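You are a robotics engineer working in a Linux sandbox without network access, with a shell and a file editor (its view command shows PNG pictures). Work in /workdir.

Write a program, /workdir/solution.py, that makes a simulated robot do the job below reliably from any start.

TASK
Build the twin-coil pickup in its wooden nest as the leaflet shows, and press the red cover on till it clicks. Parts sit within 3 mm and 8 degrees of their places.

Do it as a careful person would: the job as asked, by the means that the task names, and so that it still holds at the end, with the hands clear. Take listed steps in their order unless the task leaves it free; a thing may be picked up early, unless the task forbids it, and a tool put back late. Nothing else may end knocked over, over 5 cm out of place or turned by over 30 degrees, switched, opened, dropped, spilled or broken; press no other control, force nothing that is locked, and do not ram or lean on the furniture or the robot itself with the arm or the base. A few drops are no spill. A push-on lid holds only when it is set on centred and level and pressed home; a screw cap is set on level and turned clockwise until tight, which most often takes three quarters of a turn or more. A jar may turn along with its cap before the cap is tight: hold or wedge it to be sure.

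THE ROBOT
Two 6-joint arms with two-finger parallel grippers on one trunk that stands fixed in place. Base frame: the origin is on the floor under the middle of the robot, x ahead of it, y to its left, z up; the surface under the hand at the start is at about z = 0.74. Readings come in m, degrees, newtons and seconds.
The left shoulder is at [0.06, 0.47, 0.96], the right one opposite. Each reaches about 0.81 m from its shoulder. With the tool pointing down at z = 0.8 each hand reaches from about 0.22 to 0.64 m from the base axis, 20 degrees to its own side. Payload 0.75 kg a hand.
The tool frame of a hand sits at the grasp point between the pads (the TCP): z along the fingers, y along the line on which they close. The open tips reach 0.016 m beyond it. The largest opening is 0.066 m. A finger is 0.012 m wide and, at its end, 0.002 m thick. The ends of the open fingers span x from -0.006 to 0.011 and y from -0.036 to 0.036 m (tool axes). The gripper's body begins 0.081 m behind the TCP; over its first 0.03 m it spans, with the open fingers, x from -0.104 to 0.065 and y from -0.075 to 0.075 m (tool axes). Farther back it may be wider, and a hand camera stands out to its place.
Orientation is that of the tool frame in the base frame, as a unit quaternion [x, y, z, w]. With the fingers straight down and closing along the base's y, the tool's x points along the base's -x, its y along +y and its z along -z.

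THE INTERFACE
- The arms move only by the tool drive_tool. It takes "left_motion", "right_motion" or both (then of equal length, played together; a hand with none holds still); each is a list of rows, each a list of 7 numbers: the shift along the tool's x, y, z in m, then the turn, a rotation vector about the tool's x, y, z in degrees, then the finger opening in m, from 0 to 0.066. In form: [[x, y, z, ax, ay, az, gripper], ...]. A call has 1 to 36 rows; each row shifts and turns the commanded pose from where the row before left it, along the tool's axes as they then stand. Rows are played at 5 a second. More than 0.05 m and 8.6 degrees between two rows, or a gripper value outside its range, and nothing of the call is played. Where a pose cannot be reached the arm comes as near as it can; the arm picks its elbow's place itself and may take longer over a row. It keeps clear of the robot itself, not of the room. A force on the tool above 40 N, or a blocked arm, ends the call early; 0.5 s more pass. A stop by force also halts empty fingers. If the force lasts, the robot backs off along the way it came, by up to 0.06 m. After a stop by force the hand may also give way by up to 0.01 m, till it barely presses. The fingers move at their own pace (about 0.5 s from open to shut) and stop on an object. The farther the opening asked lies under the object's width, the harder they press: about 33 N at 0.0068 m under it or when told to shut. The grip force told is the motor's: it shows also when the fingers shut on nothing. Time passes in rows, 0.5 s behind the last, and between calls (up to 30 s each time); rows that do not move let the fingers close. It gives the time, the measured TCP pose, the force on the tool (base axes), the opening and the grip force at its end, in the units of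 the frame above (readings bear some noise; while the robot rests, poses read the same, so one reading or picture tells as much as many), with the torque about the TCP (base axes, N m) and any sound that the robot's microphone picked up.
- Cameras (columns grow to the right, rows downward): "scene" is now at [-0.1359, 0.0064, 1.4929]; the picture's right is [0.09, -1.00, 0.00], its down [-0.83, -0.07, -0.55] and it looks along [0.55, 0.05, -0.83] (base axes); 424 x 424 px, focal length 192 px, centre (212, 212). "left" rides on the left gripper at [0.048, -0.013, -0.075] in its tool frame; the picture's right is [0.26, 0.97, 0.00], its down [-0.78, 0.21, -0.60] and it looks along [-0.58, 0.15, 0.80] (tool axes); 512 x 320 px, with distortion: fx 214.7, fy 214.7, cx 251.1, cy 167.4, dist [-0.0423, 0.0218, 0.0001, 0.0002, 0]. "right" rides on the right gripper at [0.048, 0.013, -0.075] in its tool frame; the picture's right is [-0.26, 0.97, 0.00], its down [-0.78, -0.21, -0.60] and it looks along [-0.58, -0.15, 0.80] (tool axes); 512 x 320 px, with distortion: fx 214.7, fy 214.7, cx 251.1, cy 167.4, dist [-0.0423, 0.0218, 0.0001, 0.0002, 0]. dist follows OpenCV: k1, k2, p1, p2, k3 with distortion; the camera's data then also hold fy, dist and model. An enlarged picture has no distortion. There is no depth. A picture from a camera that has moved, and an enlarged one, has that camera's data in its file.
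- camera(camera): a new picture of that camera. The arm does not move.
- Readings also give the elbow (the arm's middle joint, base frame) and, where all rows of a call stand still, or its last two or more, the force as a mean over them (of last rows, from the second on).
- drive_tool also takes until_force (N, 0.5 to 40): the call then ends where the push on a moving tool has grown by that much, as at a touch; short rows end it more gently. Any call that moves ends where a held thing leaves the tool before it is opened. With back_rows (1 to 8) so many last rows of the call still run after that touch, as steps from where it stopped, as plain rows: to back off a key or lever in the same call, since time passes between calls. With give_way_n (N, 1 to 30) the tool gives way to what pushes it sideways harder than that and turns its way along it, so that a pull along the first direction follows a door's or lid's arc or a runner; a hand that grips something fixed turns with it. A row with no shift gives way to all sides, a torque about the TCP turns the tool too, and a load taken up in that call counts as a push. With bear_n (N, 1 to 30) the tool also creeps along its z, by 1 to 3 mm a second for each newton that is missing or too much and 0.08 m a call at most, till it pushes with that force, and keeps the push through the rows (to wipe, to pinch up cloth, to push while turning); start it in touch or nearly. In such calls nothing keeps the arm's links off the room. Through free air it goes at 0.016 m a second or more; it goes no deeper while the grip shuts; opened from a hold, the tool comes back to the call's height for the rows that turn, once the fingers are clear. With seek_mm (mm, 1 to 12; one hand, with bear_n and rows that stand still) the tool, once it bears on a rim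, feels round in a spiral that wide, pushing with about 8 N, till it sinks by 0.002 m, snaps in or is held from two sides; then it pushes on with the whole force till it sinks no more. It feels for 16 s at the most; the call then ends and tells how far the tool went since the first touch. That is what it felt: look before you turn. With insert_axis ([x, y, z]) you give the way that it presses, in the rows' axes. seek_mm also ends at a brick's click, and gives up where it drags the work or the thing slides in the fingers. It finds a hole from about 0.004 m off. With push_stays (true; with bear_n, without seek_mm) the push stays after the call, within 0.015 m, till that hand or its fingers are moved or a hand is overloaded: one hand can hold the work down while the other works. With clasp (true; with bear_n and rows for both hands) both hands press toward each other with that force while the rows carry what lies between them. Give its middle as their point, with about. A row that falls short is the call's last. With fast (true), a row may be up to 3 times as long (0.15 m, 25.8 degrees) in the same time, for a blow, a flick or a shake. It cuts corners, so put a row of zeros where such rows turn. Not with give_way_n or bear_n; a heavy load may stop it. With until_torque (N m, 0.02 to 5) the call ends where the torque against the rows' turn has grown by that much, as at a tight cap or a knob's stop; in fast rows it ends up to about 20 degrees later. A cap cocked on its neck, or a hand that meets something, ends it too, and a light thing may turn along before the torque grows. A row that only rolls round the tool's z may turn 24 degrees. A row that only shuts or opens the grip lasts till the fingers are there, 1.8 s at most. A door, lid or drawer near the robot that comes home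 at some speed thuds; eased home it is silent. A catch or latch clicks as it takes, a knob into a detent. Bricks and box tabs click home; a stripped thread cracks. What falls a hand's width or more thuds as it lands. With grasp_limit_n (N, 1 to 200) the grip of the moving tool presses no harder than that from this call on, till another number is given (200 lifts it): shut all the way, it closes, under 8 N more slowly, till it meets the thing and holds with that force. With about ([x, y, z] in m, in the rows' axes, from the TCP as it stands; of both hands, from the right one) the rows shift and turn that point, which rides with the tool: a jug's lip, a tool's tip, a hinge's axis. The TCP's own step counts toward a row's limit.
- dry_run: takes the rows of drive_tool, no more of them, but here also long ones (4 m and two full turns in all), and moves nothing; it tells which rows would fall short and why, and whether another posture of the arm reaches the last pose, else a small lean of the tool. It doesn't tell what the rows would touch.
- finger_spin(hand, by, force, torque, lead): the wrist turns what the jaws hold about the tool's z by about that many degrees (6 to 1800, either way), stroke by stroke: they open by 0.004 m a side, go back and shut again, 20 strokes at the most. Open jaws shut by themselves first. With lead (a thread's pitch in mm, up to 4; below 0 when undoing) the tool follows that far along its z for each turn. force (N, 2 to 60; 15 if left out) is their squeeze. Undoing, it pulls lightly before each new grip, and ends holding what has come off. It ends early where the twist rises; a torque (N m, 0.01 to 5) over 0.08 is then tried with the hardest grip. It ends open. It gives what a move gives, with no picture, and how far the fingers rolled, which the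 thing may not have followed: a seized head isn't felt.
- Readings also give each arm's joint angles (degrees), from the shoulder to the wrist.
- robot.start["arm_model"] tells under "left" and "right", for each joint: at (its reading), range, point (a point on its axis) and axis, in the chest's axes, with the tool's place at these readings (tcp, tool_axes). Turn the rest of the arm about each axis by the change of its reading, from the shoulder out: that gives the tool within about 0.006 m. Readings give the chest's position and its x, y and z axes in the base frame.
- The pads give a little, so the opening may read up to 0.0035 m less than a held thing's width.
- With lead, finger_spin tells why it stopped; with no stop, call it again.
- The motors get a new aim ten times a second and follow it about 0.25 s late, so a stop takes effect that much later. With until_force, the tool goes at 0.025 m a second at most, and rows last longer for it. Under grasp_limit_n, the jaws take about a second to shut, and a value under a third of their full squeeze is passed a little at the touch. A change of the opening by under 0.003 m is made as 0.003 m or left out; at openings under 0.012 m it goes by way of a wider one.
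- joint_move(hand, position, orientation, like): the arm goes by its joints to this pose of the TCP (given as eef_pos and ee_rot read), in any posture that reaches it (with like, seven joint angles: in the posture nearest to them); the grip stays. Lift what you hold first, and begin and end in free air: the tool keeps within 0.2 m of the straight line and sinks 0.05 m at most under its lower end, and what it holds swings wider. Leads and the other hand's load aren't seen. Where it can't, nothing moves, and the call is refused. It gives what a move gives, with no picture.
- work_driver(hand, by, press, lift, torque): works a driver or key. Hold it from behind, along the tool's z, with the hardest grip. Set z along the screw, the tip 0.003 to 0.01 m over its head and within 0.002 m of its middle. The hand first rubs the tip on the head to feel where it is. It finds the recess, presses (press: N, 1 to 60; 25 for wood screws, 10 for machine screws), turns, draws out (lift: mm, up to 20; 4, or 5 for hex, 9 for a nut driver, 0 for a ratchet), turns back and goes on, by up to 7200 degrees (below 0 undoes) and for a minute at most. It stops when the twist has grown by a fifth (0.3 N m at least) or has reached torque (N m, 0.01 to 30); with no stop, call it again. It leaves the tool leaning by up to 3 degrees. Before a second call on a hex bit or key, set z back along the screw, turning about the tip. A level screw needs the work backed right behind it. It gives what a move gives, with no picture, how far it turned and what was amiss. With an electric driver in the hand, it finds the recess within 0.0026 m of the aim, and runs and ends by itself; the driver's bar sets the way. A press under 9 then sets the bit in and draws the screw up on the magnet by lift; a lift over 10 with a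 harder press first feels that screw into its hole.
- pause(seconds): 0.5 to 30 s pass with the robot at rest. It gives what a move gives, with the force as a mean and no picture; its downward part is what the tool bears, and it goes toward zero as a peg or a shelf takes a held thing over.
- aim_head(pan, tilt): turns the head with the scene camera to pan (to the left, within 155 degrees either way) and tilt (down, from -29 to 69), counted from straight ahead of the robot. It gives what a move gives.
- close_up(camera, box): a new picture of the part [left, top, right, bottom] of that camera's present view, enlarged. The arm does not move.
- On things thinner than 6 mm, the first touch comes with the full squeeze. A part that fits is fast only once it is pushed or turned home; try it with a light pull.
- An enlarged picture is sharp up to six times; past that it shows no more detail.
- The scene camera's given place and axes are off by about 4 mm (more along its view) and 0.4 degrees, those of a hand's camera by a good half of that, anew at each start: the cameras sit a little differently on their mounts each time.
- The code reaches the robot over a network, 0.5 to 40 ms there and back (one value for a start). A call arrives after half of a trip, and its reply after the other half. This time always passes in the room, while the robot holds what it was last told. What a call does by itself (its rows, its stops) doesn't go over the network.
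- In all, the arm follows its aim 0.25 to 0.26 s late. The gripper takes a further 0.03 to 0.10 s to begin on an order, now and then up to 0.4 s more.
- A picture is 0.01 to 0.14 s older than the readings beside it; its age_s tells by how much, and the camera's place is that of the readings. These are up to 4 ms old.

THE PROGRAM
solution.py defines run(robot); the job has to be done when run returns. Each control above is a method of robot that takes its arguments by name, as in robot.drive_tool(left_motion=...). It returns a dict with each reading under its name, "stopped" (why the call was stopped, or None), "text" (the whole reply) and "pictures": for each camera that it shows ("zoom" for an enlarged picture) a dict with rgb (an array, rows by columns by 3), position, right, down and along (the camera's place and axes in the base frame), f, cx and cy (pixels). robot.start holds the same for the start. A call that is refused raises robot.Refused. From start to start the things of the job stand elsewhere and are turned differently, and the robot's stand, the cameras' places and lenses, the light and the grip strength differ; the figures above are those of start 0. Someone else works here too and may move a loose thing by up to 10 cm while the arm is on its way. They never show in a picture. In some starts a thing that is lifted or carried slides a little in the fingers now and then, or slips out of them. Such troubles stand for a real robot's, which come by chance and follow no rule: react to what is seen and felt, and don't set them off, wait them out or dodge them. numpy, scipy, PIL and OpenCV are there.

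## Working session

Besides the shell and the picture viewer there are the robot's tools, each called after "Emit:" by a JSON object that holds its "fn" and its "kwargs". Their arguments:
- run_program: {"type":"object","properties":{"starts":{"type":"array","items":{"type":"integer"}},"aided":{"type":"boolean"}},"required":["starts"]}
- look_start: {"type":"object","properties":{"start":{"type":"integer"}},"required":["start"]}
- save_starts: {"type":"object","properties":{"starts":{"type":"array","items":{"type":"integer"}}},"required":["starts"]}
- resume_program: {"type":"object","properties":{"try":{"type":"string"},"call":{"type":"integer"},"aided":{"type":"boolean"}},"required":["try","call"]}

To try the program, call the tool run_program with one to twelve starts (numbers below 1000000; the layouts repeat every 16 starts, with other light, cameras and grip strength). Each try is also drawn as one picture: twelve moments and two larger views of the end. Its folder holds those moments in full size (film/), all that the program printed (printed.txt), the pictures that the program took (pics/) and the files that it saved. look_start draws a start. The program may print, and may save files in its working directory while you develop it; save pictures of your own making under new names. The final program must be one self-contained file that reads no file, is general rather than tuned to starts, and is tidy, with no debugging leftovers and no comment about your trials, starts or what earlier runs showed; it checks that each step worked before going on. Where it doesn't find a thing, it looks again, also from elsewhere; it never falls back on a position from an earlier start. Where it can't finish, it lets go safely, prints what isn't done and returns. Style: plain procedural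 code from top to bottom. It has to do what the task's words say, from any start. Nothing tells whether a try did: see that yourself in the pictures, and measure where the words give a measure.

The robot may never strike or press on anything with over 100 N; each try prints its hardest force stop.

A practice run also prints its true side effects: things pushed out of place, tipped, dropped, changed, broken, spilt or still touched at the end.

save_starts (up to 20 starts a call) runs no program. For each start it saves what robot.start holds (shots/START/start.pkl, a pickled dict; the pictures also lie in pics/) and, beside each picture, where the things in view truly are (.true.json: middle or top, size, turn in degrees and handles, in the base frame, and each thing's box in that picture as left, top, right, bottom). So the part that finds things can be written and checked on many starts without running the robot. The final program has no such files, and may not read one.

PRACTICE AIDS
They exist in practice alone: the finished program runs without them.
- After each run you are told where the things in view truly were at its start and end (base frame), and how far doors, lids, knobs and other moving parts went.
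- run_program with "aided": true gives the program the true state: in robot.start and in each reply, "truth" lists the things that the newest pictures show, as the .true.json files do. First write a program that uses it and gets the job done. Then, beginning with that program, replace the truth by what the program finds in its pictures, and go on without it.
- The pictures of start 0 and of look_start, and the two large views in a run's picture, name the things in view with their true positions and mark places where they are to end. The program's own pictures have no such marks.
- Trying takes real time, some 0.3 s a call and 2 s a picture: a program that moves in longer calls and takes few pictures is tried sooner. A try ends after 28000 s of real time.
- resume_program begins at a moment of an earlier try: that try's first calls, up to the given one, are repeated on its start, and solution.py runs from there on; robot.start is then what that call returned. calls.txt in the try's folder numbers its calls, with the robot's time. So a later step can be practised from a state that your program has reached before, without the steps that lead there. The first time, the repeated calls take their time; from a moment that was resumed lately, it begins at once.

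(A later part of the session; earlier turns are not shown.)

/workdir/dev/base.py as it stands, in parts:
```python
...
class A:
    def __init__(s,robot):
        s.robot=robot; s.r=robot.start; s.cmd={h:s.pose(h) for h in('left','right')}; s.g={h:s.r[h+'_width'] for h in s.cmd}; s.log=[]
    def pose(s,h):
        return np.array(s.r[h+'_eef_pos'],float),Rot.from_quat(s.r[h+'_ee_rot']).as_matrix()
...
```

View /tmp/m1.png

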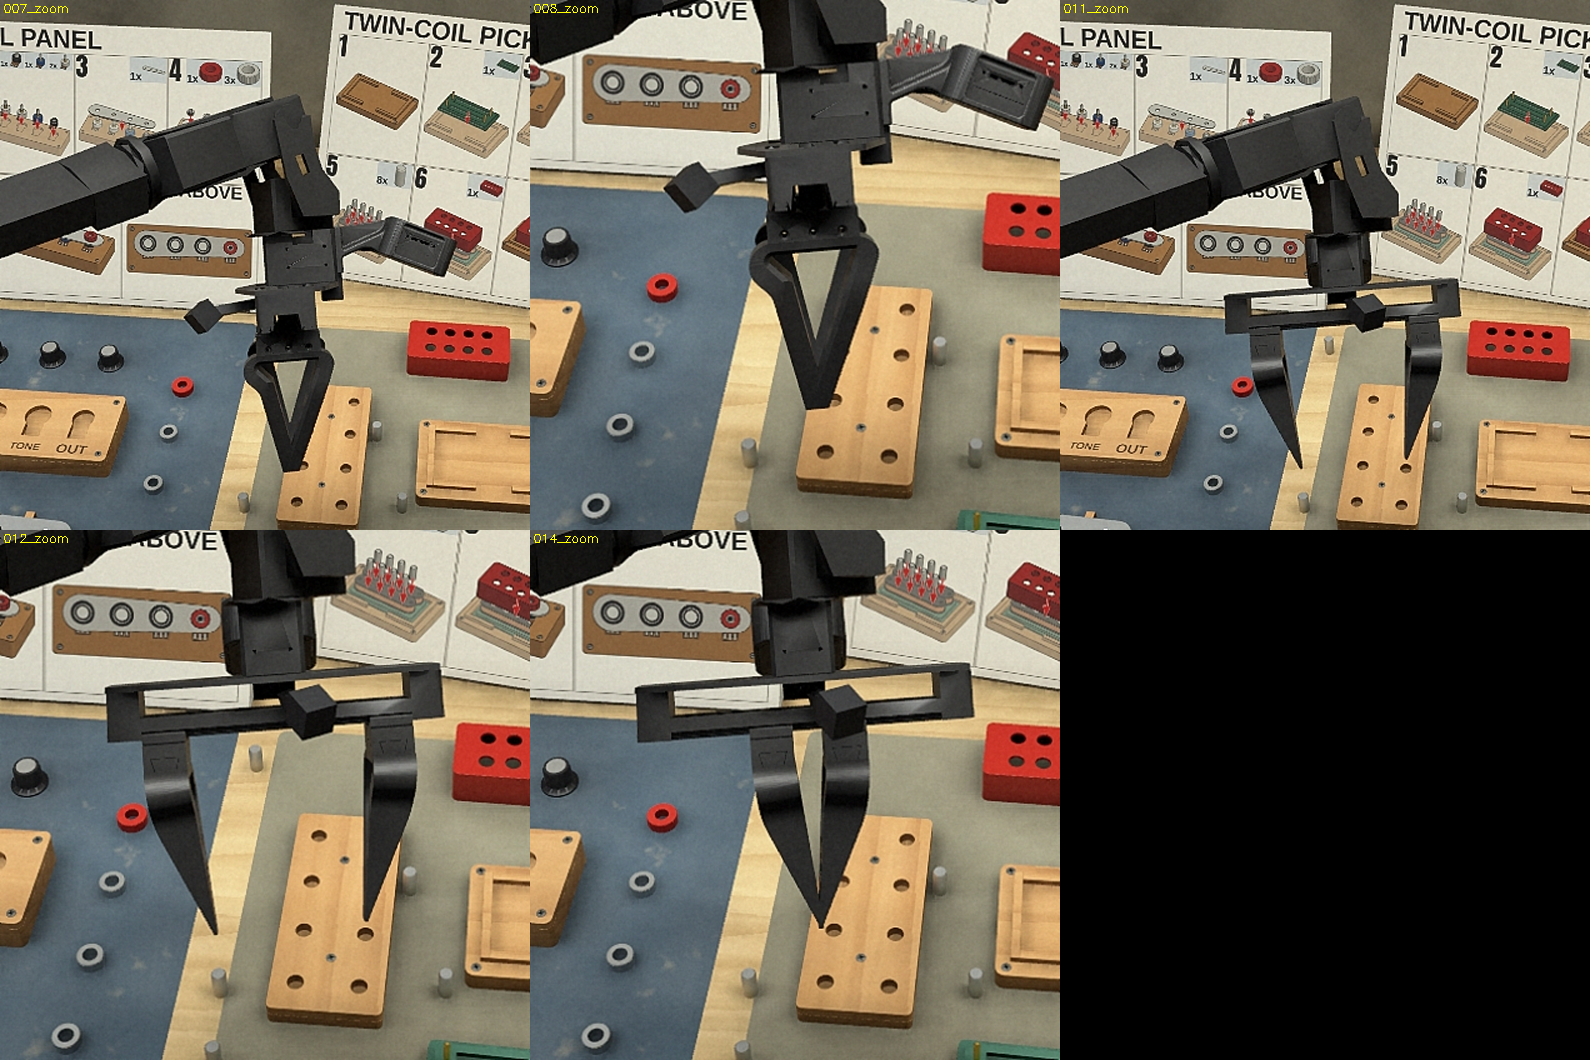

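```bash
cd /workdir; sed -i "s/s.g={h:s.r\[h+'_width'\] for h in s.cmd}/s.g={h:min(0.066,s.r[h+'_width']) for h in s.cmd}/" dev/base.py
python3 - <<'E'
import pickle,numpy as np,cv2
L=[e for e in pickle.load(open('runs/010_start0/log.pkl','rb')) if 'pic' in e]
def ortho(p,x0,x1,y0,y1,z,res):
    X,Y=np.meshgrid(np.arange(x1,x0,-res),np.arange(y1,y0,-res),indexing='ij')
    d=np.stack([X,Y,X*0+z],-1)-p['position']
    w=d@p['along']
    return cv2.remap(p['rgb'],(p['cx']+p['f']*(d@p['right'])/w-.5).astype('f'),(p['cy']+p['f']*(d@p['down'])/w-.5).astype('f'),cv2.INTER_CUBIC)
a=ortho(L[1]['pic'],0.31,0.57,-0.14,0.06,0.754,0.00025)
b=ortho(L[2]['pic'],0.31,0.57,0.06,0.16,0.754,0.00025)
cv2.imwrite('/tmp/o1.png',np.hstack([b,a])[:,:,::-1]);print(b.shape,len(L))
ims=[L[k]['pic']['rgb'] for k in (4,9,14,66,70,75)]
cv2.imwrite('/tmp/o2.png',np.vstack([np.hstack(ims[:3]),np.hstack(ims[3:])])[:,:,::-1])
E
```

```text
(1040, 400, 3) 125
```

View /tmp/o1.png

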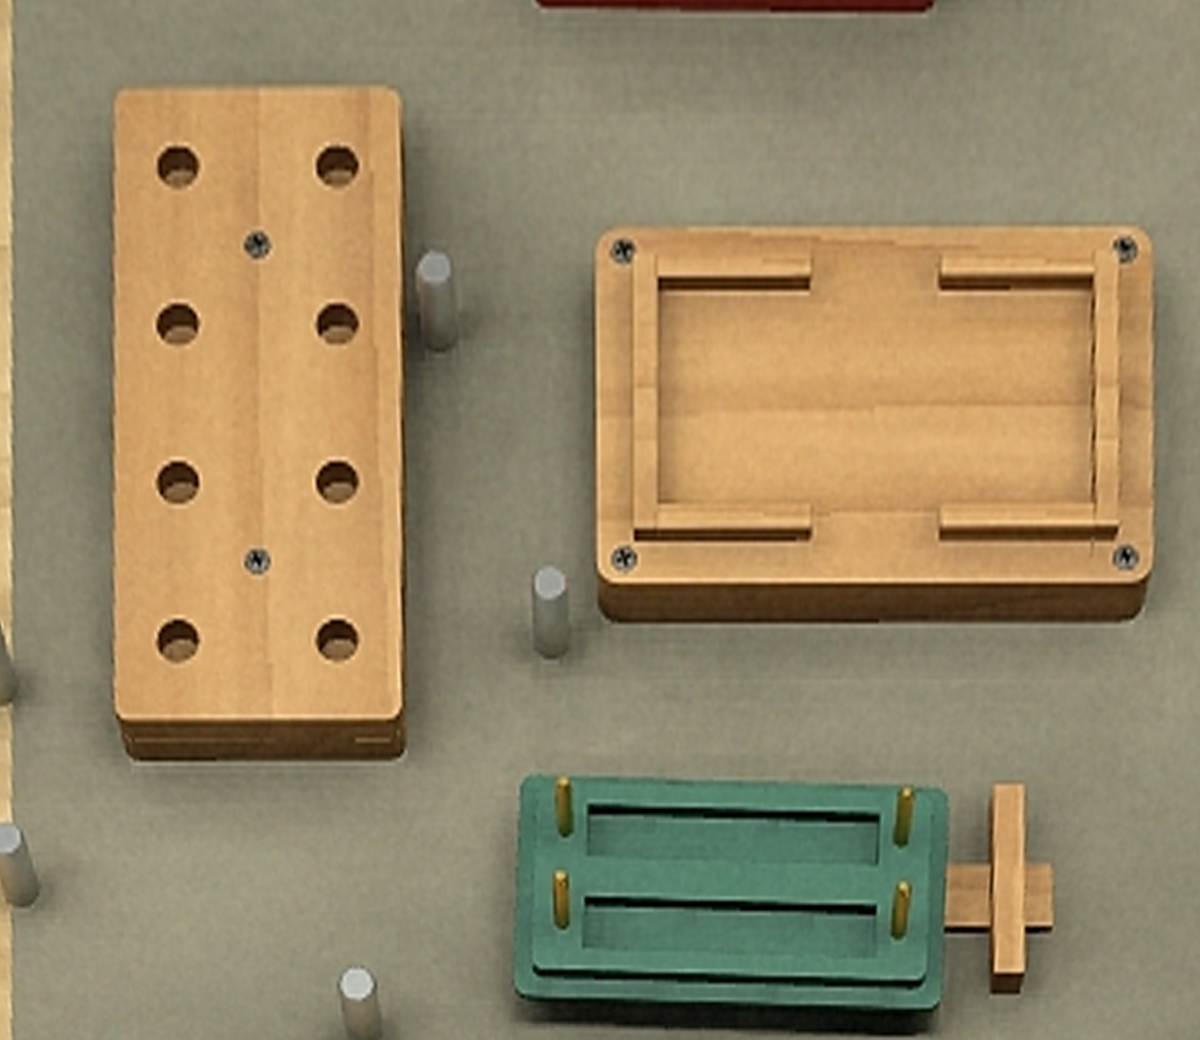

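View /tmp/o2.png

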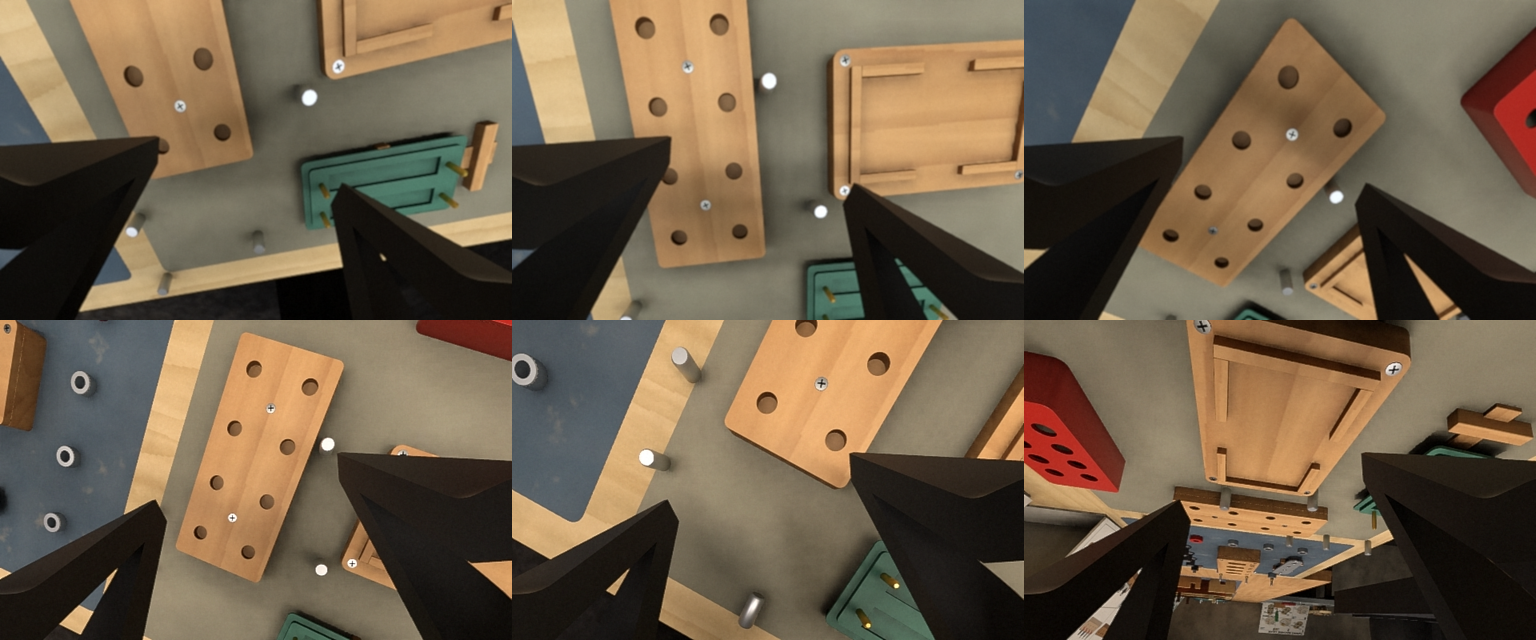

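```bash
cd /workdir; python3 - <<'E'
import pickle,numpy as np,cv2
L=[e for e in pickle.load(open('runs/010_start18/log.pkl','rb')) if 'pic' in e]
ims=[]
for k in (109,106,107,108):
    e=L[k];print(e['h'],e['r']['right_width'],{a:b for a,b in e['pic'].items() if a in 'f cx cy'.split()})
    im=(255*(e['pic']['rgb']/255.)**0.55).astype('uint8')
    im=cv2.resize(im,None,fx=1.75,fy=1.75,interpolation=cv2.INTER_CUBIC);ims.append(im)
cv2.imwrite('/tmp/o3.png',np.vstack([np.hstack(ims[:2]),np.hstack(ims[2:])])[:,:,::-1])
E
```

```text
right 0.066 {'f': 336.6, 'cx': 248.1, 'cy': 171.8}
right 0.03 {'f': 336.6, 'cx': 248.1, 'cy': 171.8}
right 0.012 {'f': 336.6, 'cx': 248.1, 'cy': 171.8}
right 0.0 {'f': 336.6, 'cx': 248.1, 'cy': 171.8}
```

View /tmp/o3.png

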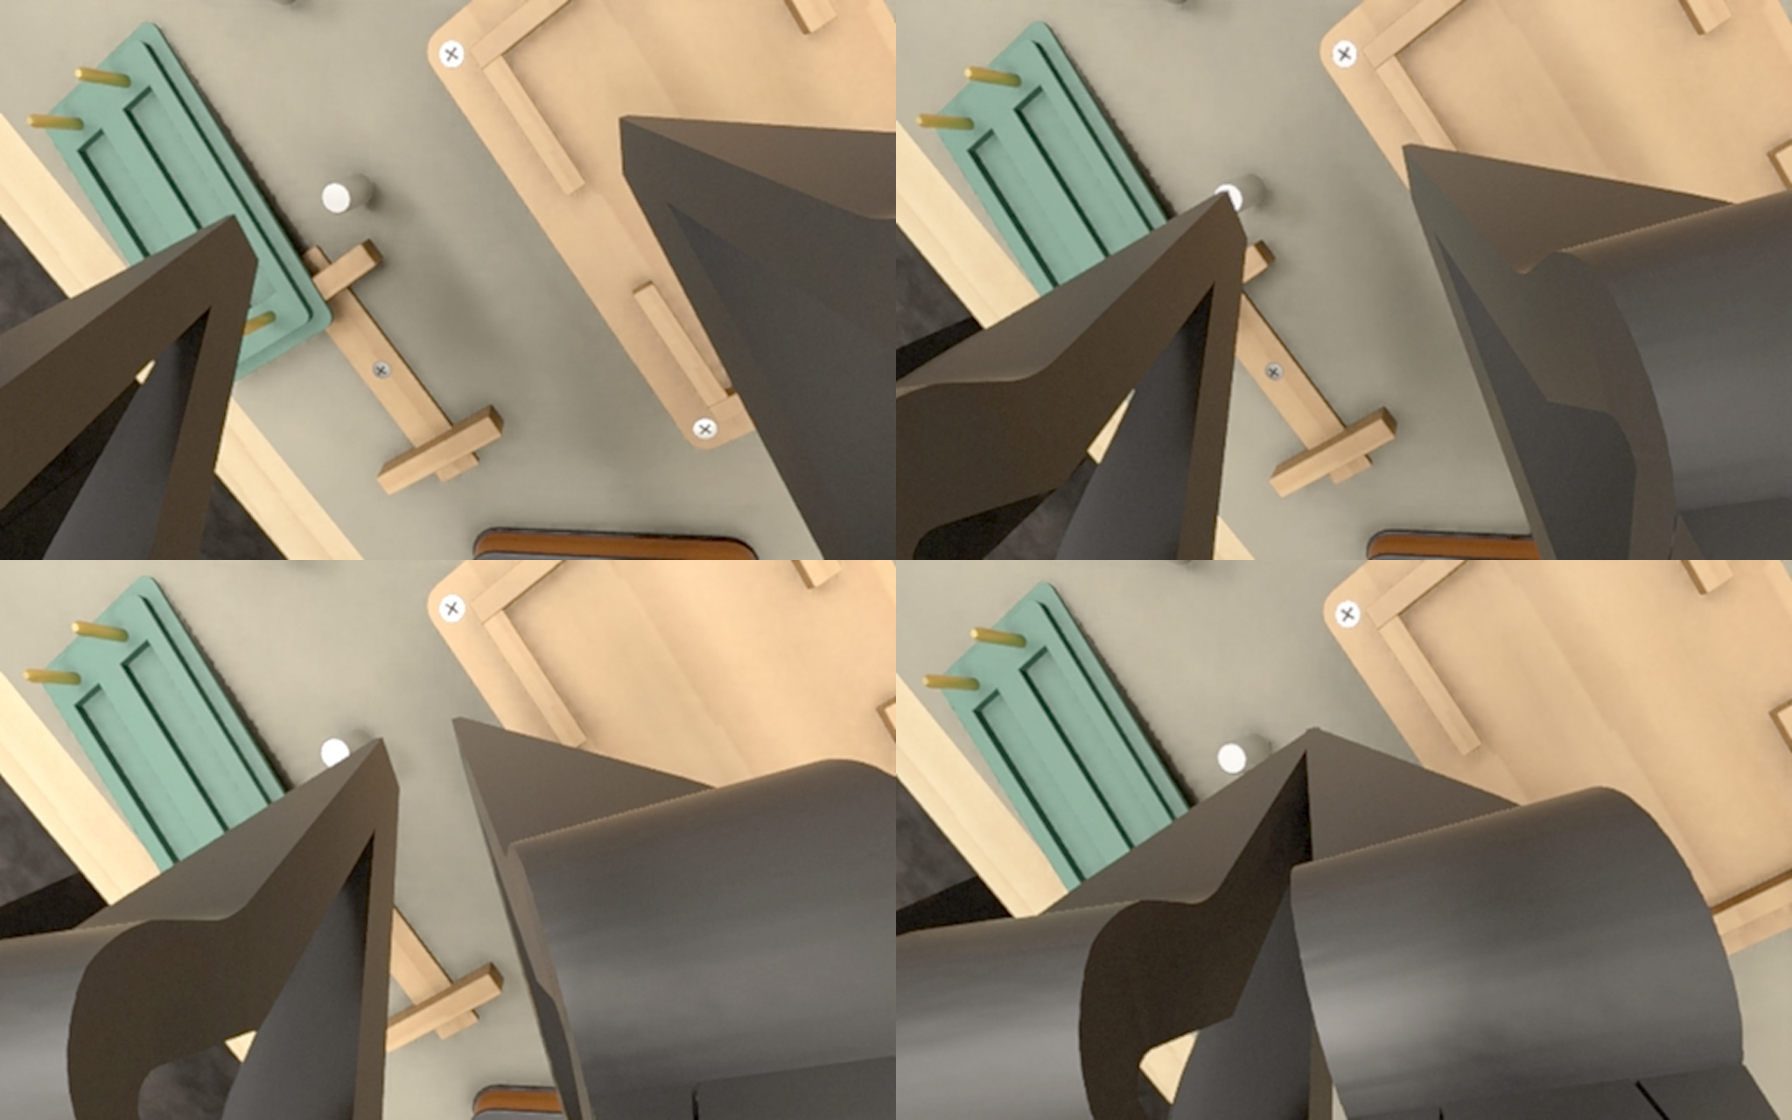

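```bash
cd /workdir; mkdir -p src; cat > src/a_geom.py <<'E'
"""Builds the twin-coil pickup: base, two magnets, two coils, eight pole pieces and the cover.

Things are found by colour and measured by fitting their edges to the pictures. The hand cameras
also teach the program where the fingers truly are. Lengths are in m, poses are 4 x 4 matrices.
"""
import cv2
import numpy as np
from scipy import ndimage
from scipy.spatial.transform import Rotation

MM = 0.001
DEG = np.pi / 180
TABLE = 0.74
OPEN = 0.066
SIDE = {"left": 1.0, "right": -1.0}
OTHER = {"left": "right", "right": "left"}


# ---------------------------------------------------------------- poses

def shift(x=0.0, y=0.0, z=0.0):
    T = np.eye(4)
    T[:3, 3] = x, y, z
    return T


def turn(axis, angle):
    """Rotation about axis 0, 1 or 2."""
    T = np.eye(4)
    i, j = (axis + 1) % 3, (axis + 2) % 3
    T[i, i] = T[j, j] = np.cos(angle)
    T[j, i] = np.sin(angle)
    T[i, j] = -T[j, i]
    return T


def inverse(T):
    U = np.eye(4)
    U[:3, :3] = T[:3, :3].T
    U[:3, 3] = -T[:3, 3] @ T[:3, :3]
    return U


def to_pose(twist):
    """Pose from a shift and a rotation vector."""
    T = shift(*twist[:3])
    T[:3, :3] = cv2.Rodrigues(np.array(twist[3:], float))[0]
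    return T


def to_twist(T):
    return np.r_[T[:3, 3], Rotation.from_matrix(T[:3, :3]).as_rotvec()]


def apply(T, points):
    return np.asarray(points) @ T[:3, :3].T + T[:3, 3]


def unit(v):
    return v / (np.linalg.norm(v, axis=-1, keepdims=True) + 1e-12)


def yaw_of(T):
    return np.arctan2(T[1, 0], T[0, 0])


def tilt_of(T):
    return np.arccos(np.clip(T[2, 2], -1, 1))


def distance(A, B):
    return np.linalg.norm(A[:3, 3] - B[:3, 3])


# ---------------------------------------------------------------- the arms' kinematics

ELBOW_OFFSET, UPPER_ARM, FOREARM, HAND = 0.05955, 0.3, 0.3, 0.1997


def joint_frames(hand, q):
    """The frame behind each of the six joints, and last that of the tool."""
    s = -SIDE[hand]
    links = [shift(0.06, 0.47 * SIDE[hand], 0.96) @ turn(2, s * q[0]), turn(1, q[1]),
             shift(ELBOW_OFFSET, 0, UPPER_ARM) @ turn(1, q[2]), shift(z=FOREARM) @ turn(2, s * q[3]),
             turn(1, q[4]), turn(2, s * q[5]), shift(z=HAND)]
    frames = links[:1]
    for link in links[1:]:
        frames.append(frames[-1] @ link)
    return frames


def forward(hand, q):
    return joint_frames(hand, q)[-1]


def backward(hand, T):
    """Joint angles for a tool pose; a pose out of reach gives a stretched arm."""
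    s = -SIDE[hand]
    w = T[:3, 3] - HAND * T[:3, 2] - [0.06, 0.47 * SIDE[hand], 0.96]
    a, b, d = np.hypot(ELBOW_OFFSET, UPPER_ARM), FOREARM, np.linalg.norm(w)
    crank = np.arctan2(ELBOW_OFFSET, UPPER_ARM)
    waist = np.arctan2(w[1], w[0])
    shoulder = np.arccos(w[2] / d) - np.arccos(min(1, (a * a + d * d - b * b) / (2 * a * d))) - crank
    elbow = np.pi - np.arccos(max(-1, (a * a + b * b - d * d) / (2 * a * b))) + crank
    M = (turn(2, waist) @ turn(1, shoulder + elbow))[:3, :3].T @ T[:3, :3]
    return np.array([s * waist, shoulder, elbow, s * np.arctan2(M[1, 2], M[0, 2]),
                     np.arccos(np.clip(M[2, 2], -1, 1)), s * np.arctan2(M[2, 1], -M[2, 0])])


E
cat > src/b_shapes.py <<'E'
# ---------------------------------------------------------------- shapes of the things
# A shape has its origin in the middle of its underside and x along its length. It is made of
# edges (rows of point, tangent, and the normal of a face that must look at the camera),
# boxes (low and high corner) and upright rods (x, y, foot, top, radius). Sizes are given in mm.

def line(a, b, facing=(0, 0, 1), count=None):
    a, b = np.array(a, float), np.array(b, float)
    count = count or max(1, int(np.linalg.norm(b - a) / 2.5))
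    t = (np.arange(count)[:, None] + 0.5) / count
    return np.hstack([(a + t * (b - a)) * MM, np.tile(unit(b - a), (count, 1)), np.tile(facing, (count, 1))])


def arc(x, y, z, radius, start=0, end=360, count=12, foot=False):
    a = (start + (end - start) * (np.arange(count) + 0.5) / count) * DEG
    out = np.c_[np.cos(a), np.sin(a), 0 * a]
    facing = out if foot else np.tile([0, 0, 1], (count, 1))
    return np.hstack([([x, y, z] + radius * out) * MM, np.cross([0, 0, 1], out), facing])


def outline(length, width, radius, z, x=0.0, y=0.0, foot=0):
    """A rounded rectangle: a top edge, or the foot of an outer (1) or inner (-1) wall."""
    a, b = length / 2 - radius, width / 2 - radius
    edges = []
    for s in (1, -1):
        edges.append(line((x - a, y + s * width / 2, z), (x + a, y + s * width / 2, z), (0, s * foot, not foot)))
        if b > 1:
            edges.append(line((x + s * length / 2, y - b, z), (x + s * length / 2, y + b, z), (s * foot, 0, not foot)))
    for k, (sx, sy) in enumerate([(1, 1), (-1, 1), (-1, -1), (1, -1)] if radius else []):
        edges.append(arc(x + sx * a, y + sy * b, z, radius, 90 * k, 90 * k + 90, 2 + int(radius / 1.8), foot))
    return np.vstack(edges)


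def block(length, width, radius, foot, top, x=0.0, y=0.0):
    return np.vstack([outline(length, width, radius, top, x, y), outline(length, width, radius, foot, x, y, 1)])


def box(length, width, foot, top, x=0.0, y=0.0):
    return [(x - length / 2, y - width / 2, foot), (x + length / 2, y + width / 2, top)]


def shape(edges, boxes, rods=()):
    return {"edges": np.vstack(edges), "boxes": np.reshape(boxes, (-1, 2, 3)) * MM, "rods": np.reshape(rods, (-1, 5)) * MM}


E
cat > src/d_fit.py <<'E'
# ---------------------------------------------------------------- fitting shapes to pictures
# A view is a picture with the pose of its camera. A group is a list of (shape, pose) that move as one.

def project(view, points):
    """Pixel columns and rows of points, and their depth."""
    p = apply(inverse(view["pose"]), points)
    depth = np.maximum(p[..., 2:], 1e-4)
    return view["f"] * p[..., :2] / depth + view["centre"], depth[..., 0]


def box_planes(form, pose):
    """The boxes of a shape as sets of six planes; inside is where all of them are negative."""
    planes = np.zeros((len(form["boxes"]), 6, 4))
    planes[:, :3, :3], planes[:, 3:, :3] = np.eye(3), -np.eye(3)
    planes[:, :3, 3], planes[:, 3:, 3] = -form["boxes"][:, 1], form["boxes"][:, 0]
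    return planes @ inverse(pose)


def hidden(points, eye, solids, grow):
    """Which points lie behind one of the solids, each grown by so much."""
    if not len(solids):
        return np.zeros(len(points), bool)
    level = np.einsum("spk,nk->nsp", solids[..., :3], points) + solids[..., 3] - grow
    slope = np.einsum("spk,nk->nsp", solids[..., :3], eye - points) + 1e-12
    t = -level / slope
    enter = np.where(slope < 0, t, 0).max(axis=2)
    leave = np.where(slope > 0, t, 1).min(axis=2)
    return (np.maximum(enter, 0) < np.minimum(leave, 1)).any(axis=1)


def visible_edges(view, group, pose, screens=()):
    """Points and tangents, in the group's frame, of the edges that the view should show."""
    eye = view["pose"][:3, 3]
    edges, solids = [], [box_planes(form, at) for form, at in screens]
    for form, at in group:
        local_eye = apply(inverse(pose @ at), eye)
        own = [form["edges"]]
        for x, y, foot, top, radius in form["rods"] / MM:
            toward = local_eye[:2] / MM - [x, y]
            spread = np.arccos(min(1, radius / np.linalg.norm(toward)))
            if spread > 1:
                for a in np.arctan2(toward[1], toward[0]) + np.array([-spread, spread]):
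                    u, v = x + radius * np.cos(a), y + radius * np.sin(a)
                    own.append(line((u, v, foot), (u, v, top), unit(local_eye), 8))
        own = np.vstack(own)
        own = own[np.sum(own[:, 6:] * unit(local_eye - own[:, :3]), axis=1) > 0.05]
        edges.append(np.hstack([apply(at, own[:, :3]), own[:, 3:6] @ at[:3, :3].T]))
        solids.append(box_planes(form, pose @ at))
    edges = np.vstack(edges)
    uv, depth = project(view, apply(pose, edges[:, :3]))
    height, width = view["rgb"].shape[:2]
    edges = edges[(depth > 0.02) & (uv > 3).all(axis=1) & (uv < [width - 4, height - 4]).all(axis=1)]
    edges = edges[~hidden(apply(pose, edges[:, :3]), eye, view["fingers"], 0.8 * MM)]
    return edges[~hidden(apply(pose, edges[:, :3]), eye, np.vstack(solids), -0.15 * MM)]


def edge_pixels(view, edges, pose):
    """Where the edges fall in the picture, and their normals there."""
    uv = project(view, apply(pose, edges[:, :3]))[0]
    along = unit(project(view, apply(pose, edges[:, :3] + 1e-4 * edges[:, 3:]))[0] - uv)
    return uv, along[:, ::-1] * [1, -1]


def sample(image, uv):
    uv = uv.astype(np.float32)
    return cv2.remap(image, uv[..., 0], uv[..., 1], cv2.INTER_LINEAR, borderMode=cv2.BORDER_REPLICATE)


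def match_edges(view, uv, normal, reach):
    """For each edge point, the offset along its normal to the likeliest step in colour, and its clearness."""
    span = int(2 * reach) + 3
    offsets = np.arange(-span, span + 1.0)
    across = uv[:, None] + offsets[:, None] * normal[:, None]
    along = (normal[:, ::-1] * [-1, 1])[:, None]
    profile = sum(sample(view["colour"], across + k * along) for k in (-1.5, -0.5, 0.5, 1.5)) / 4
    step = np.linalg.norm(profile[:, 2:] - profile[:, :-2], axis=2) / 2
    before, here, after = step[:, :-2], step[:, 1:-1], step[:, 2:]
    where = offsets[2:-2] + np.clip((after - before) / (2 * np.maximum(2 * here - before - after, 1e-6)), -0.5, 0.5)
    contrast = here / (profile[:, 2:-2, 0] + 30)
    clear = np.where((here >= before) & (here > after), contrast ** 2 / (contrast ** 2 + 0.025 ** 2), 0)
    best = np.argmax(clear * (0.3 + contrast) * np.exp(-0.5 * (where / reach) ** 2), axis=1)
    rows = np.arange(len(uv))
    return where[rows, best], clear[rows, best]


def fit(view, group, pose, spread, start=None, screens=(), reach=5.0):
    """Moves the group onto the picture's edges.

    It is held to pose by spread (standard deviations of shift and turn, in its own axes). Returns the
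    fitted pose, the share of its edge points that were found, and what the picture tells of each axis.
    """
    prior = np.diag(1 / np.square(spread))
    T = pose if start is None else start
    for k, scale in enumerate(np.geomspace(reach, 1.2, 7)):
        if k in (0, 3):
            edges = visible_edges(view, group, T, screens)
            if len(edges) < 6:
                return T, 0.0, np.zeros((6, 6))
        uv, normal = edge_pixels(view, edges, T)
        offset, clear = match_edges(view, uv, normal, scale)
        to_camera = inverse(view["pose"]) @ T
        p = apply(to_camera, edges[:, :3])
        pull = np.c_[normal, -np.sum(normal * p[:, :2], axis=1) / p[:, 2]] * view["f"] / p[:, 2:] @ to_camera[:3, :3]
        J = np.hstack([pull, np.cross(edges[:, :3], pull)])
        away, delta = to_twist(inverse(pose) @ T), np.zeros(6)
        for _ in range(4):
            weight = clear / (1 + ((offset - J @ delta) / (0.8 * scale)) ** 2) ** 2 / scale
            information = J.T @ (weight[:, None] * J)
            delta = np.linalg.solve(information + prior, J.T @ (weight * offset) - prior @ away)
        T = T @ to_pose(delta)
    return T, np.mean(clear * (np.abs(offset - J @ delta) < 1.2)), information


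def edge_maps(view, blur):
    """For eight directions, how surely an edge with that normal runs near each pixel."""
    smooth = cv2.GaussianBlur(view["colour"], (0, 0), 0.8)
    gy, gx = np.gradient(smooth, axis=(0, 1))
    xx, xy, yy = (gx * gx).sum(2), (gx * gy).sum(2), (gy * gy).sum(2)
    power = (xx + yy) / (smooth[..., 0] + 30) ** 2
    clear = power / (power + 0.03 ** 2)
    twice = np.arctan2(2 * xy, xx - yy)
    kernel = np.ones((2 * int(blur) + 1,) * 2, np.uint8)
    maps = [clear * np.maximum(np.cos(twice - k * np.pi / 4), 0) ** 3 for k in range(8)]
    return np.array([cv2.GaussianBlur(cv2.dilate(m.astype(np.float32), kernel), (0, 0), 1 + blur / 2) for m in maps])


def search(view, group, pose, radius, yaws=(0.0,), screens=(), keep=3):
    """The best few poses, slid and turned in the group's own plane, to start a fit from."""
    edges = visible_edges(view, group, pose, screens)
    if len(edges) < 6:
        return [pose]
    edges = edges[::1 + len(edges) // 250]
    pixel = np.median(project(view, apply(pose, edges[:, :3]))[1]) / view["f"]
    pitch = max(2.5 * pixel, radius / 14)
    maps = edge_maps(view, pitch / pixel / 2)
    steps = np.arange(-int(radius / pitch) - 1, int(radius / pitch) + 2) * pitch
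    slides = np.stack(np.meshgrid(steps, steps, [0.0], indexing="ij"), axis=-1)
    scores = []
    for yaw in yaws:
        T = pose @ turn(2, yaw)
        normal = edge_pixels(view, edges, T)[1]
        way = np.round(np.arctan2(normal[:, 1], normal[:, 0]) / (np.pi / 8)).astype(int) % 8
        uv = np.round(project(view, apply(T, edges[:, :3]) + slides @ pose[:3, :3].T)[0]).astype(int)
        inside = np.clip(uv, 0, np.array(maps.shape[:0:-1]) - 1)
        scores.append((maps[way, inside[..., 1], inside[..., 0]] * (inside == uv).all(axis=-1)).mean(axis=-1))
    scores = np.array(scores)
    peaks = np.argwhere(scores == ndimage.maximum_filter(scores, 3))
    peaks = sorted(peaks, key=lambda p: -scores[tuple(p)])[:keep]
    return [pose @ shift(steps[i], steps[j]) @ turn(2, yaws[k]) for k, i, j in peaks]


def locate(view, group, pose, spread, radius, yaws=(0.0,), screens=()):
    """The best fit within radius of pose."""
    fits = [fit(view, group, pose, spread, start, screens) for start in [pose] + search(view, group, pose, radius, yaws, screens)]
    return max(fits, key=lambda f: f[1])


E
cat > dev/meas.py <<'E'
import pickle,sys
for f in 'a_geom b_shapes d_fit'.split(): exec(open(f'/workdir/src/{f}.py').read())
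np.set_printoptions(precision=2,suppress=True,linewidth=170)
OPP=np.array([[.33,.34,.33],[1,-1,0],[-.5,-.5,1]],np.float32)
def mkview(p):
    C=np.eye(4);C[:3,:3]=Rotation.from_matrix(np.c_[p['right'],p['down'],p['along']]).as_matrix();C[:3,3]=p['position']
    return dict(rgb=p['rgb'],colour=cv2.GaussianBlur(p['rgb'].astype(np.float32)@OPP.T,(0,0),0.6),f=p['f'],centre=np.array([p['cx'],p['cy']])-0.5,pose=C,fingers=np.zeros((0,6,4)))
def readpose(r,h):
    T=shift(*r[h+'_eef_pos']);T[:3,:3]=Rotation.from_quat(r[h+'_ee_rot']).as_matrix();return T
def draw(view,group,pose,im=None,col=(0,255,255),screens=(),s=2):
    if im is None: im=cv2.resize(view['rgb'][:,:,::-1],None,fx=s,fy=s,interpolation=cv2.INTER_CUBIC)
    e=visible_edges(view,group,pose,screens)
    for u in project(view,apply(pose,e[:,:3]))[0]: cv2.circle(im,tuple(np.round(((u+.5)*s-.5)*8).astype(int).tolist()),8,col,-1,cv2.LINE_AA,3)
    return im
def load(run): return [e for e in pickle.load(open(f'/workdir/runs/{run}/log.pkl','rb')) if 'pic' in e]
E
cat > /tmp/f.py <<'E'
exec(open('dev/meas.py').read())
for run in ['010_start0','010_start18']:
  L=load(run)
  for h in SIDE:
    M=[to_twist(inverse(readpose(e['r'],h))@mkview(e['pic'])['pose']) for e in L if e['h']==h]
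    print(h,np.mean(M,0)[:3]*1e3,np.mean(M,0)[3:]/DEG,np.std(M,0)*1e3)
Cm=to_pose(np.mean(M,0));print(np.round(Cm,4).tolist())
def tri(obs,s):
    A=[];b=[]
    for g,u,v in obs:
        d=Cm[:3,:3]@unit(np.array([(u/1.75-248.1)/336.6,(v/1.75-171.8)/336.6,1]));o=Cm[:3,3]-[0,s*g/2,0]
        P=np.eye(3)-np.outer(d,d);A.append(P);b.append(P@o)
    return np.linalg.lstsq(np.vstack(A),np.hstack(b),rcond=None)[0]*1e3
print('A-',tri([(.066,235,216),(.03,335,191),(.012,383,179)],-1))
print('B-',tri([(.066,259,260),(.03,351,238),(.012,399,228)],-1))
print('C-',tri([(.03,135,375),(.012,237,355),(0,322,340)],-1))
print('V-',tri([(.066,212,306),(.03,319,281),(.012,375,269)],-1))
print('A+',tri([(.066,620,118),(.03,506,146),(.012,453,159)],1))
print('V+',tri([(.066,667,202),(.03,539,232)],1))
print('D+',tri([(.03,668,251),(.012,515,287),(0,405,307)],1))
print('Dout+',tri([(.012,825,200),(0,700,228)],1))
E
python3 /tmp/f.py
```

```text
left [ 47.73 -12.41 -75.1 ] [-31.17 -23.97  72.34] [0.28 0.38 0.16 1.18 0.97 0.64]
right [ 47.38  12.35 -74.35] [-25.7  -33.41 100.73] [0.47 0.56 0.21 1.26 1.52 0.94]
left [ 47.74 -12.44 -75.06] [-31.13 -23.93  72.42] [0.27 0.36 0.2  1.52 1.75 0.87]
right [ 47.36  12.37 -74.43] [-25.74 -33.33 100.75] [0.44 0.47 0.24 1.6  1.32 0.95]
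[[-0.2549, -0.7757, -0.5773, 0.0474], [0.967, -0.205, -0.1516, 0.0124], [-0.0008, -0.5969, 0.8023, -0.0744], [0.0, 0.0, 0.0, 1.0]]
A- [ 8.63 -0.36 16.28]
B- [-1.44 -0.92 17.47]
C- [ 23.01  -2.56 -42.18]
V- [ 2.13 -2.7  -0.42]
A+ [ 8.82 -0.6  16.88]
V+ [ 2.25  1.14 -0.37]
D+ [ 27.49   5.58 -46.93]
Dout+ [ 29.4   21.71 -48.03]
```

```bash
cd /workdir; cat >> dev/meas.py <<'E'
def bundle(items,build,P,free,iters=4,spread=None,log=True):
    """items: dicts(view,pose,key, +extra); build(P,item)->group. Poses shared by key. Refines P[free] and the poses."""
    for it in range(iters):
        scale=[3,2,1.3,1.2,1.2,1.2,1.2,1.2][it];n=len(free);H=np.eye(n)*1e-2;g=np.zeros(n);blk={};rr=[]
        for I in items:
            v,T=I['view'],I['pose'];e=visible_edges(v,build(P,I),T,I.get('screens',()))
            if len(e)<10: continue
            uv,nr=edge_pixels(v,e,T);off,cl=match_edges(v,uv,nr,scale);cols=[]
            for k in free:
                for eps in (1e-5,-1e-5,0):
                    e2=visible_edges(v,build({**P,k:P[k]+eps},I),T,I.get('screens',()))
                    if len(e2)==len(e) and np.abs(e2-e).max()<1e-4: break
                cols.append(np.sum((project(v,apply(T,e2[:,:3]))[0]-uv)*nr,1)/(eps or 1))
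            for k in range(6): cols.append(np.sum((project(v,apply(T@to_pose(np.eye(6)[k]*1e-6),e[:,:3]))[0]-uv)*nr,1)/1e-6)
            J=np.array(cols).T;w=cl/(1+(off/(0.8*scale))**2)**2;rr+=list(off[cl>.5])
            b=blk.setdefault(I['key'],[0,0,I]);b[0]=b[0]+J.T@(w[:,None]*J);b[1]=b[1]+J.T@(w*off)
        for b in blk.values():
            pr=np.diag(1/np.square(spread if spread is not None else [.1]*6));b[0][n:,n:]+=pr
            if 'prior' in b[2]: b[1][n:]-=pr@to_twist(inverse(b[2]['prior'])@b[2]['pose'])
            K=b[0][:n,n:]@np.linalg.inv(b[0][n:,n:]);H+=b[0][:n,:n]-K@b[0][n:,:n];g+=b[1][:n]-K@b[1][n:]
        d=np.linalg.solve(H,g)
        for k,x in zip(free,d): P[k]+=x
        for I in items:
            if I['key'] in blk:
                b=blk[I['key']];I['pose']=I['pose']@to_pose(np.linalg.solve(b[0][n:,n:],b[1][n:]-b[0][n:,:n]@d))
    if log: print('med',np.round(np.median(np.abs(rr)),3),' '.join(f'{k}={P[k]:.3f}' for k in free))
F=dict(xc=2.5,w=5.5,k1=0.25,k2=0.25,m=0.07,t0=1.2,n=0.31,g0=0.0,zt=16.0)
def fing(P,g):
    E=[];d=30
    for s in (1,-1):
        y=g*500+P['g0'];a=P['xc']+P['w'];b=P['xc']-P['w'];z=P['zt'];inner=(0,-s,-0.07)
        E+=[line((a,s*(y+P['t0']),z),(a+P['k1']*d,s*(y+P['t0']+P['n']*d),z-d),(0,0,-1),12),line((b,s*y,z),(b-P['k2']*d,s*(y+P['m']*d),z-d),inner,12),line((a,s*y,z),(b,s*y,z),inner,6),
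            line((a,s*y,z),(a+P['k1']*d,s*(y+P['m']*d),z-d),(0,0,-1),12)]
    return shape(E,[])
E
cat > /tmp/f.py <<'E'
exec(open('dev/meas.py').read())
items=[]
for run in ['010_start0','010_start18']:
  L=load(run)
  for h in SIDE:
    Cm=to_pose(np.mean([to_twist(inverse(readpose(e['r'],h))@mkview(e['pic'])['pose']) for e in L if e['h']==h],0))
    for e in L:
      if e['h']==h and e['pic']['f']>330 and e['r'][h+'_width']>0.02:
        v=mkview(e['pic']);v['pose']=Cm
        items.append(dict(view=v,pose=np.eye(4),prior=np.eye(4),key=(run,h),g=e['r'][h+'_width']))
    I=items[-1];T,sh,_=fit(I['view'],[(fing(F,I['g']),np.eye(4))],np.eye(4),[3e-3]*3+[.005]*3,reach=12);print(sh,to_twist(T)*1e3)
    for J in items:
      if J['key']==I['key']: J['pose']=T
bundle(items,lambda P,I:[(fing(P,I['g']),np.eye(4))],F,['w','k1','k2','m','t0','n','g0'],6,[3e-3]*3+[.005]*3)
for I in items[::3]: print(I['key'],I['g'],to_twist(I['pose'])*1e3)
ims=[draw(I['view'],[(fing(F,I['g']),np.eye(4))],I['pose'],s=1.5)[:330] for I in (items[1],items[2],items[10],items[11])]
cv2.imwrite('/tmp/o3.png',np.vstack([np.hstack(ims[:2]),np.hstack(ims[2:])]))
E
python3 /tmp/f.py
```

```text
0.71686596 [ 0.41  0.15  0.36 -2.07  4.36  2.71]
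0.7159524 [ 0.97 -0.51  2.06  1.71  4.12 -4.08]
0.6960791 [ 2.47  1.63 -1.76 -0.88  5.02  0.97]
0.72110033 [ 0.63 -0.67  1.    1.27  4.8  -3.08]
med 0.142 w=5.002 k1=0.195 k2=0.350 m=0.095 t0=1.548 n=0.449 g0=0.025
('010_start0', 'left') 0.05 [ 0.97  0.18  0.54 -4.48 -0.28 -1.  ]
('010_start0', 'right') 0.05 [ 1.52 -0.63  2.32  2.12 -0.96 -1.91]
('010_start18', 'left') 0.0499 [ 3.02  1.67 -1.5  -3.39  0.54 -2.76]
('010_start18', 'right') 0.0499 [ 1.19 -0.75  1.23  0.88 -0.6  -0.61]
```

View /tmp/o3.png

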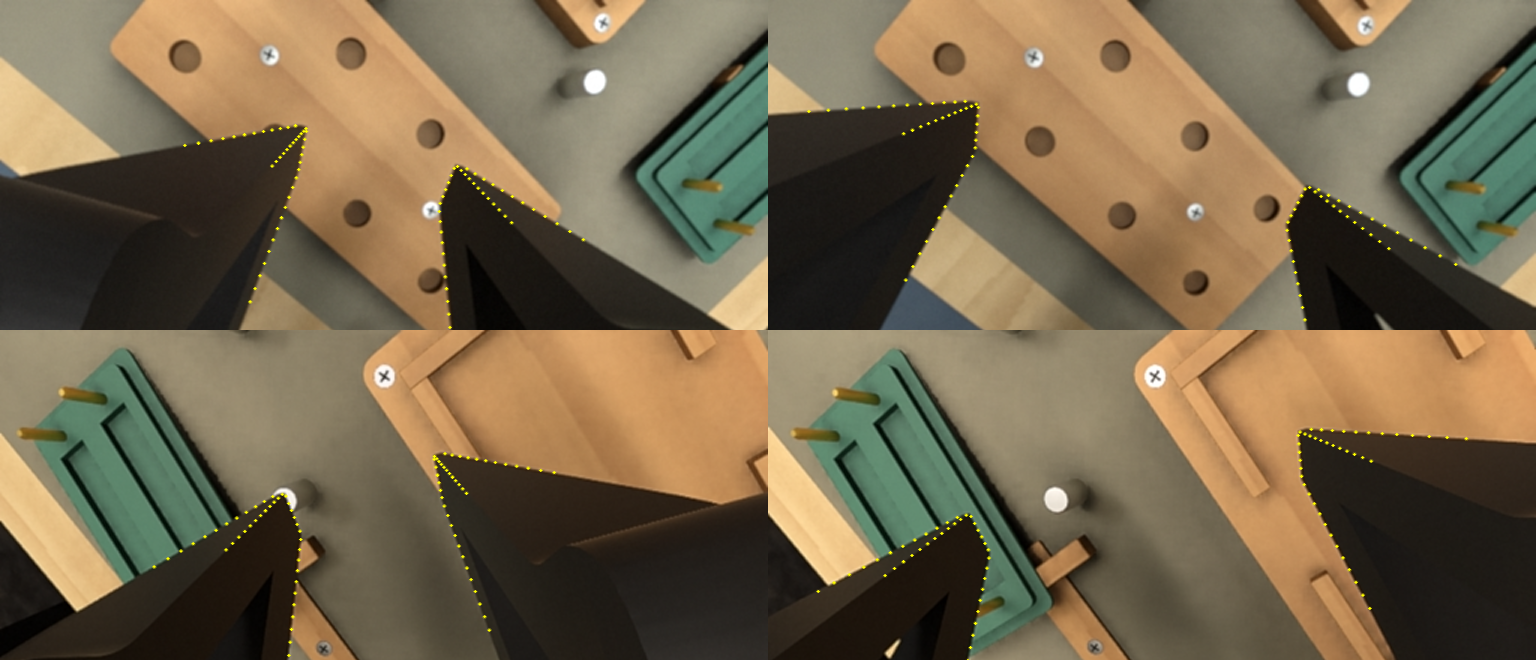

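```bash
cd /workdir; python3 - <<'E'
s=open('dev/meas.py').read()
s=s.replace("F=dict(xc=2.5,w=5.5,k1=0.25,k2=0.25,m=0.07,t0=1.2,n=0.31,g0=0.0,zt=16.0)","F=dict(xc=3.7,w=5,k1=0.195,k2=0.35,m=0.095,t0=1.55,n=0.449,g0=0.0,zt=16.0)")
s+='''
def finger_planes(opening):
    P=[]
    for s in (1,-1):
        y=opening/2/MM
        P.append([[0,0,1,-16],[0,0,-1,-70],[1,0,.22,-8.7-.22*16],[-1,0,.35,-1.3-.35*16],[0,-s,-.095,y+.095*16],[0,s,.45,-y-1.55-.45*16]])
        P.append([[0.45,0,1,31],[0,0,-1,-70],[1,0,0,-30],[-1,0,0,-25],[0,-s,0,y+4],[0,s,0,-y-26]])
    P=np.array(P,float);P[...,3]*=MM
    return P
K=dict(nl=140,nw=90,nr=6,nh=12,sx=63,sy=39,sr=3.5,il=109.6,iw=57.6,ww=6,wh=4,gap=33,rx=155,ry=0,rw=72,rl=160,rr=4,rh=13,hr=5.5,hx=20,hy=40,ty=125,tx=0,tc=34,tw=8,tl=48,th=10,ml=90,mw=16,mh=3)
def nest(P):
    h=P['nh'];t=h+P['wh'];a=P['il']/2;b=P['iw']/2;w=P['ww'];g=P['gap']/2
    E=[block(P['nl'],P['nw'],P['nr'],0,h)];B=[box(P['nl']-3.6,P['nw']-3.6,0,h)]
    for s in (1,-1):
        B.append(box(w,2*(b+w),h,t,s*(a+w/2)))
        E+=[line((s*a,-b,t),(s*a,b,t)),line((s*a,-b,h),(s*a,b,h),(-s,0,0)),line((s*(a+w),-b-w,t),(s*(a+w),b+w,t)),line((s*(a+w),-b-w,h),(s*(a+w),b+w,h),(s,0,0))]
        for u in (1,-1):
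            B.append(box(a-g,w,h,t,s*(a+g)/2,u*(b+w/2)))
            E+=[arc(s*P['sx'],u*P['sy'],h+.2,P['sr']),line((s*g,u*b,t),(s*a,u*b,t)),line((s*g,u*b,h),(s*a,u*b,h),(0,-u,0)),line((s*g,u*(b+w),t),(s*(a+w),u*(b+w),t)),line((s*g,u*(b+w),h),(s*(a+w),u*(b+w),h),(0,u,0)),line((s*g,u*b,t),(s*g,u*(b+w),t)),line((s*g,u*b,h),(s*g,u*(b+w),h),(-s,0,0))]
    return shape(E,B)
def rack(P):
    return shape([block(P['rw'],P['rl'],P['rr'],0,P['rh'])]+[arc(s*P['hx'],k*P['hy'],P['rh'],P['hr']) for s in(1,-1) for k in(-1.5,-.5,.5,1.5)],[box(P['rw']-2.4,P['rl']-2.4,0,P['rh'])])
def rest(P):
    return shape([block(P['tw'],P['tl'],0,0,P['th'],s*P['tc']) for s in(1,-1)]+[block(P['ml'],P['mw'],0,0,P['mh'])],[box(P['tw'],P['tl'],0,P['th'],s*P['tc']) for s in(1,-1)]+[box(P['ml'],P['mw'],0,P['mh'])])
def kit(P,I=None): return [(nest(P),np.eye(4)),(rack(P),shift(P['rx']*MM,P['ry']*MM)),(rest(P),shift(P['tx']*MM,P['ty']*MM))]
'''
open('dev/meas.py','w').write(s)
E
cat > /tmp/f.py <<'E'
exec(open('dev/meas.py').read())
import time
items=[];N=shift(0.47,-0.05,0.74)@turn(2,np.pi/2);t=time.time()
for run in ['010_start0','010_start18']:
  for k,e in enumerate(load(run)):
    v=mkview(e['pic']);h=e['h']
    if h!='scene': v['fingers']=finger_planes(e['r'][h+'_width']-0.002)@inverse(readpose(e['r'],h))
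    fs=[fit(v,kit(K),N,[.02]*3+[.06]*3,s,reach=10) for s in search(v,kit(K),N,0.025,np.arange(-6,7,3)*DEG)]
    T,sh,inf=max(fs,key=lambda f:f[1])
    T,sh,inf=fit(v,kit(K),N,[.02]*3+[.06]*3,T)
    items.append(dict(view=v,pose=T,key=(run,k),share=sh,h=h,r=e['r'],run=run))
    if h=='scene': print(to_twist(inverse(N)@T)*1e3,sh)
print(time.time()-t,np.histogram([I['share'] for I in items],np.arange(0,1.01,.1))[0])
good=[I for I in items if I['share']>0.4 and I['h']!='scene'][::4]
bundle(good,kit,K,[k for k in K if k!='hy'],4)
pickle.dump((items,K),open('/tmp/items.pkl','wb'))
ims=[draw(I['view'],kit(K),I['pose'],s=1.5) for I in (good[2],good[20],good[33],good[44])]
cv2.imwrite('/tmp/o3.png',np.vstack([np.hstack(ims[:2]),np.hstack(ims[2:])]))
E
time python3 /tmp/f.py
```

```text
[-5.01 16.57 20.81 44.7  -0.51  3.46] 0.7012971
[-8.86 -1.99 -1.81  8.2   3.76  1.09] 0.7743557
[-8.92 -1.61 -1.36  8.78  2.7   2.18] 0.7819544
[ -4.44 -10.2  -10.58 106.26  12.06 -14.24] 0.7054493
[-3.29 -8.56 -3.28  0.56 -1.   -2.66] 0.8322085
[-3.35 -8.38 -3.07  1.   -2.06 -1.9 ] 0.81848085
50.274083614349365 [  0   0   0   0   1  23  47 111  50  18]
med 0.143 nl=140.449 nw=90.195 nr=6.498 nh=13.276 sx=63.153 sy=39.058 sr=3.074 il=110.169 iw=58.009 ww=5.524 wh=4.623 gap=32.567 rx=155.119 ry=0.019 rw=72.196 rl=160.131 rr=4.610 rh=14.491 hr=5.198 hx=20.007 ty=124.875 tx=0.025 tc=34.035 tw=7.851 tl=47.634 th=9.494 ml=90.673 mw=15.794 mh=3.563
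real	1m41.654s
user	1m52.729s
sys	0m3.246s
```

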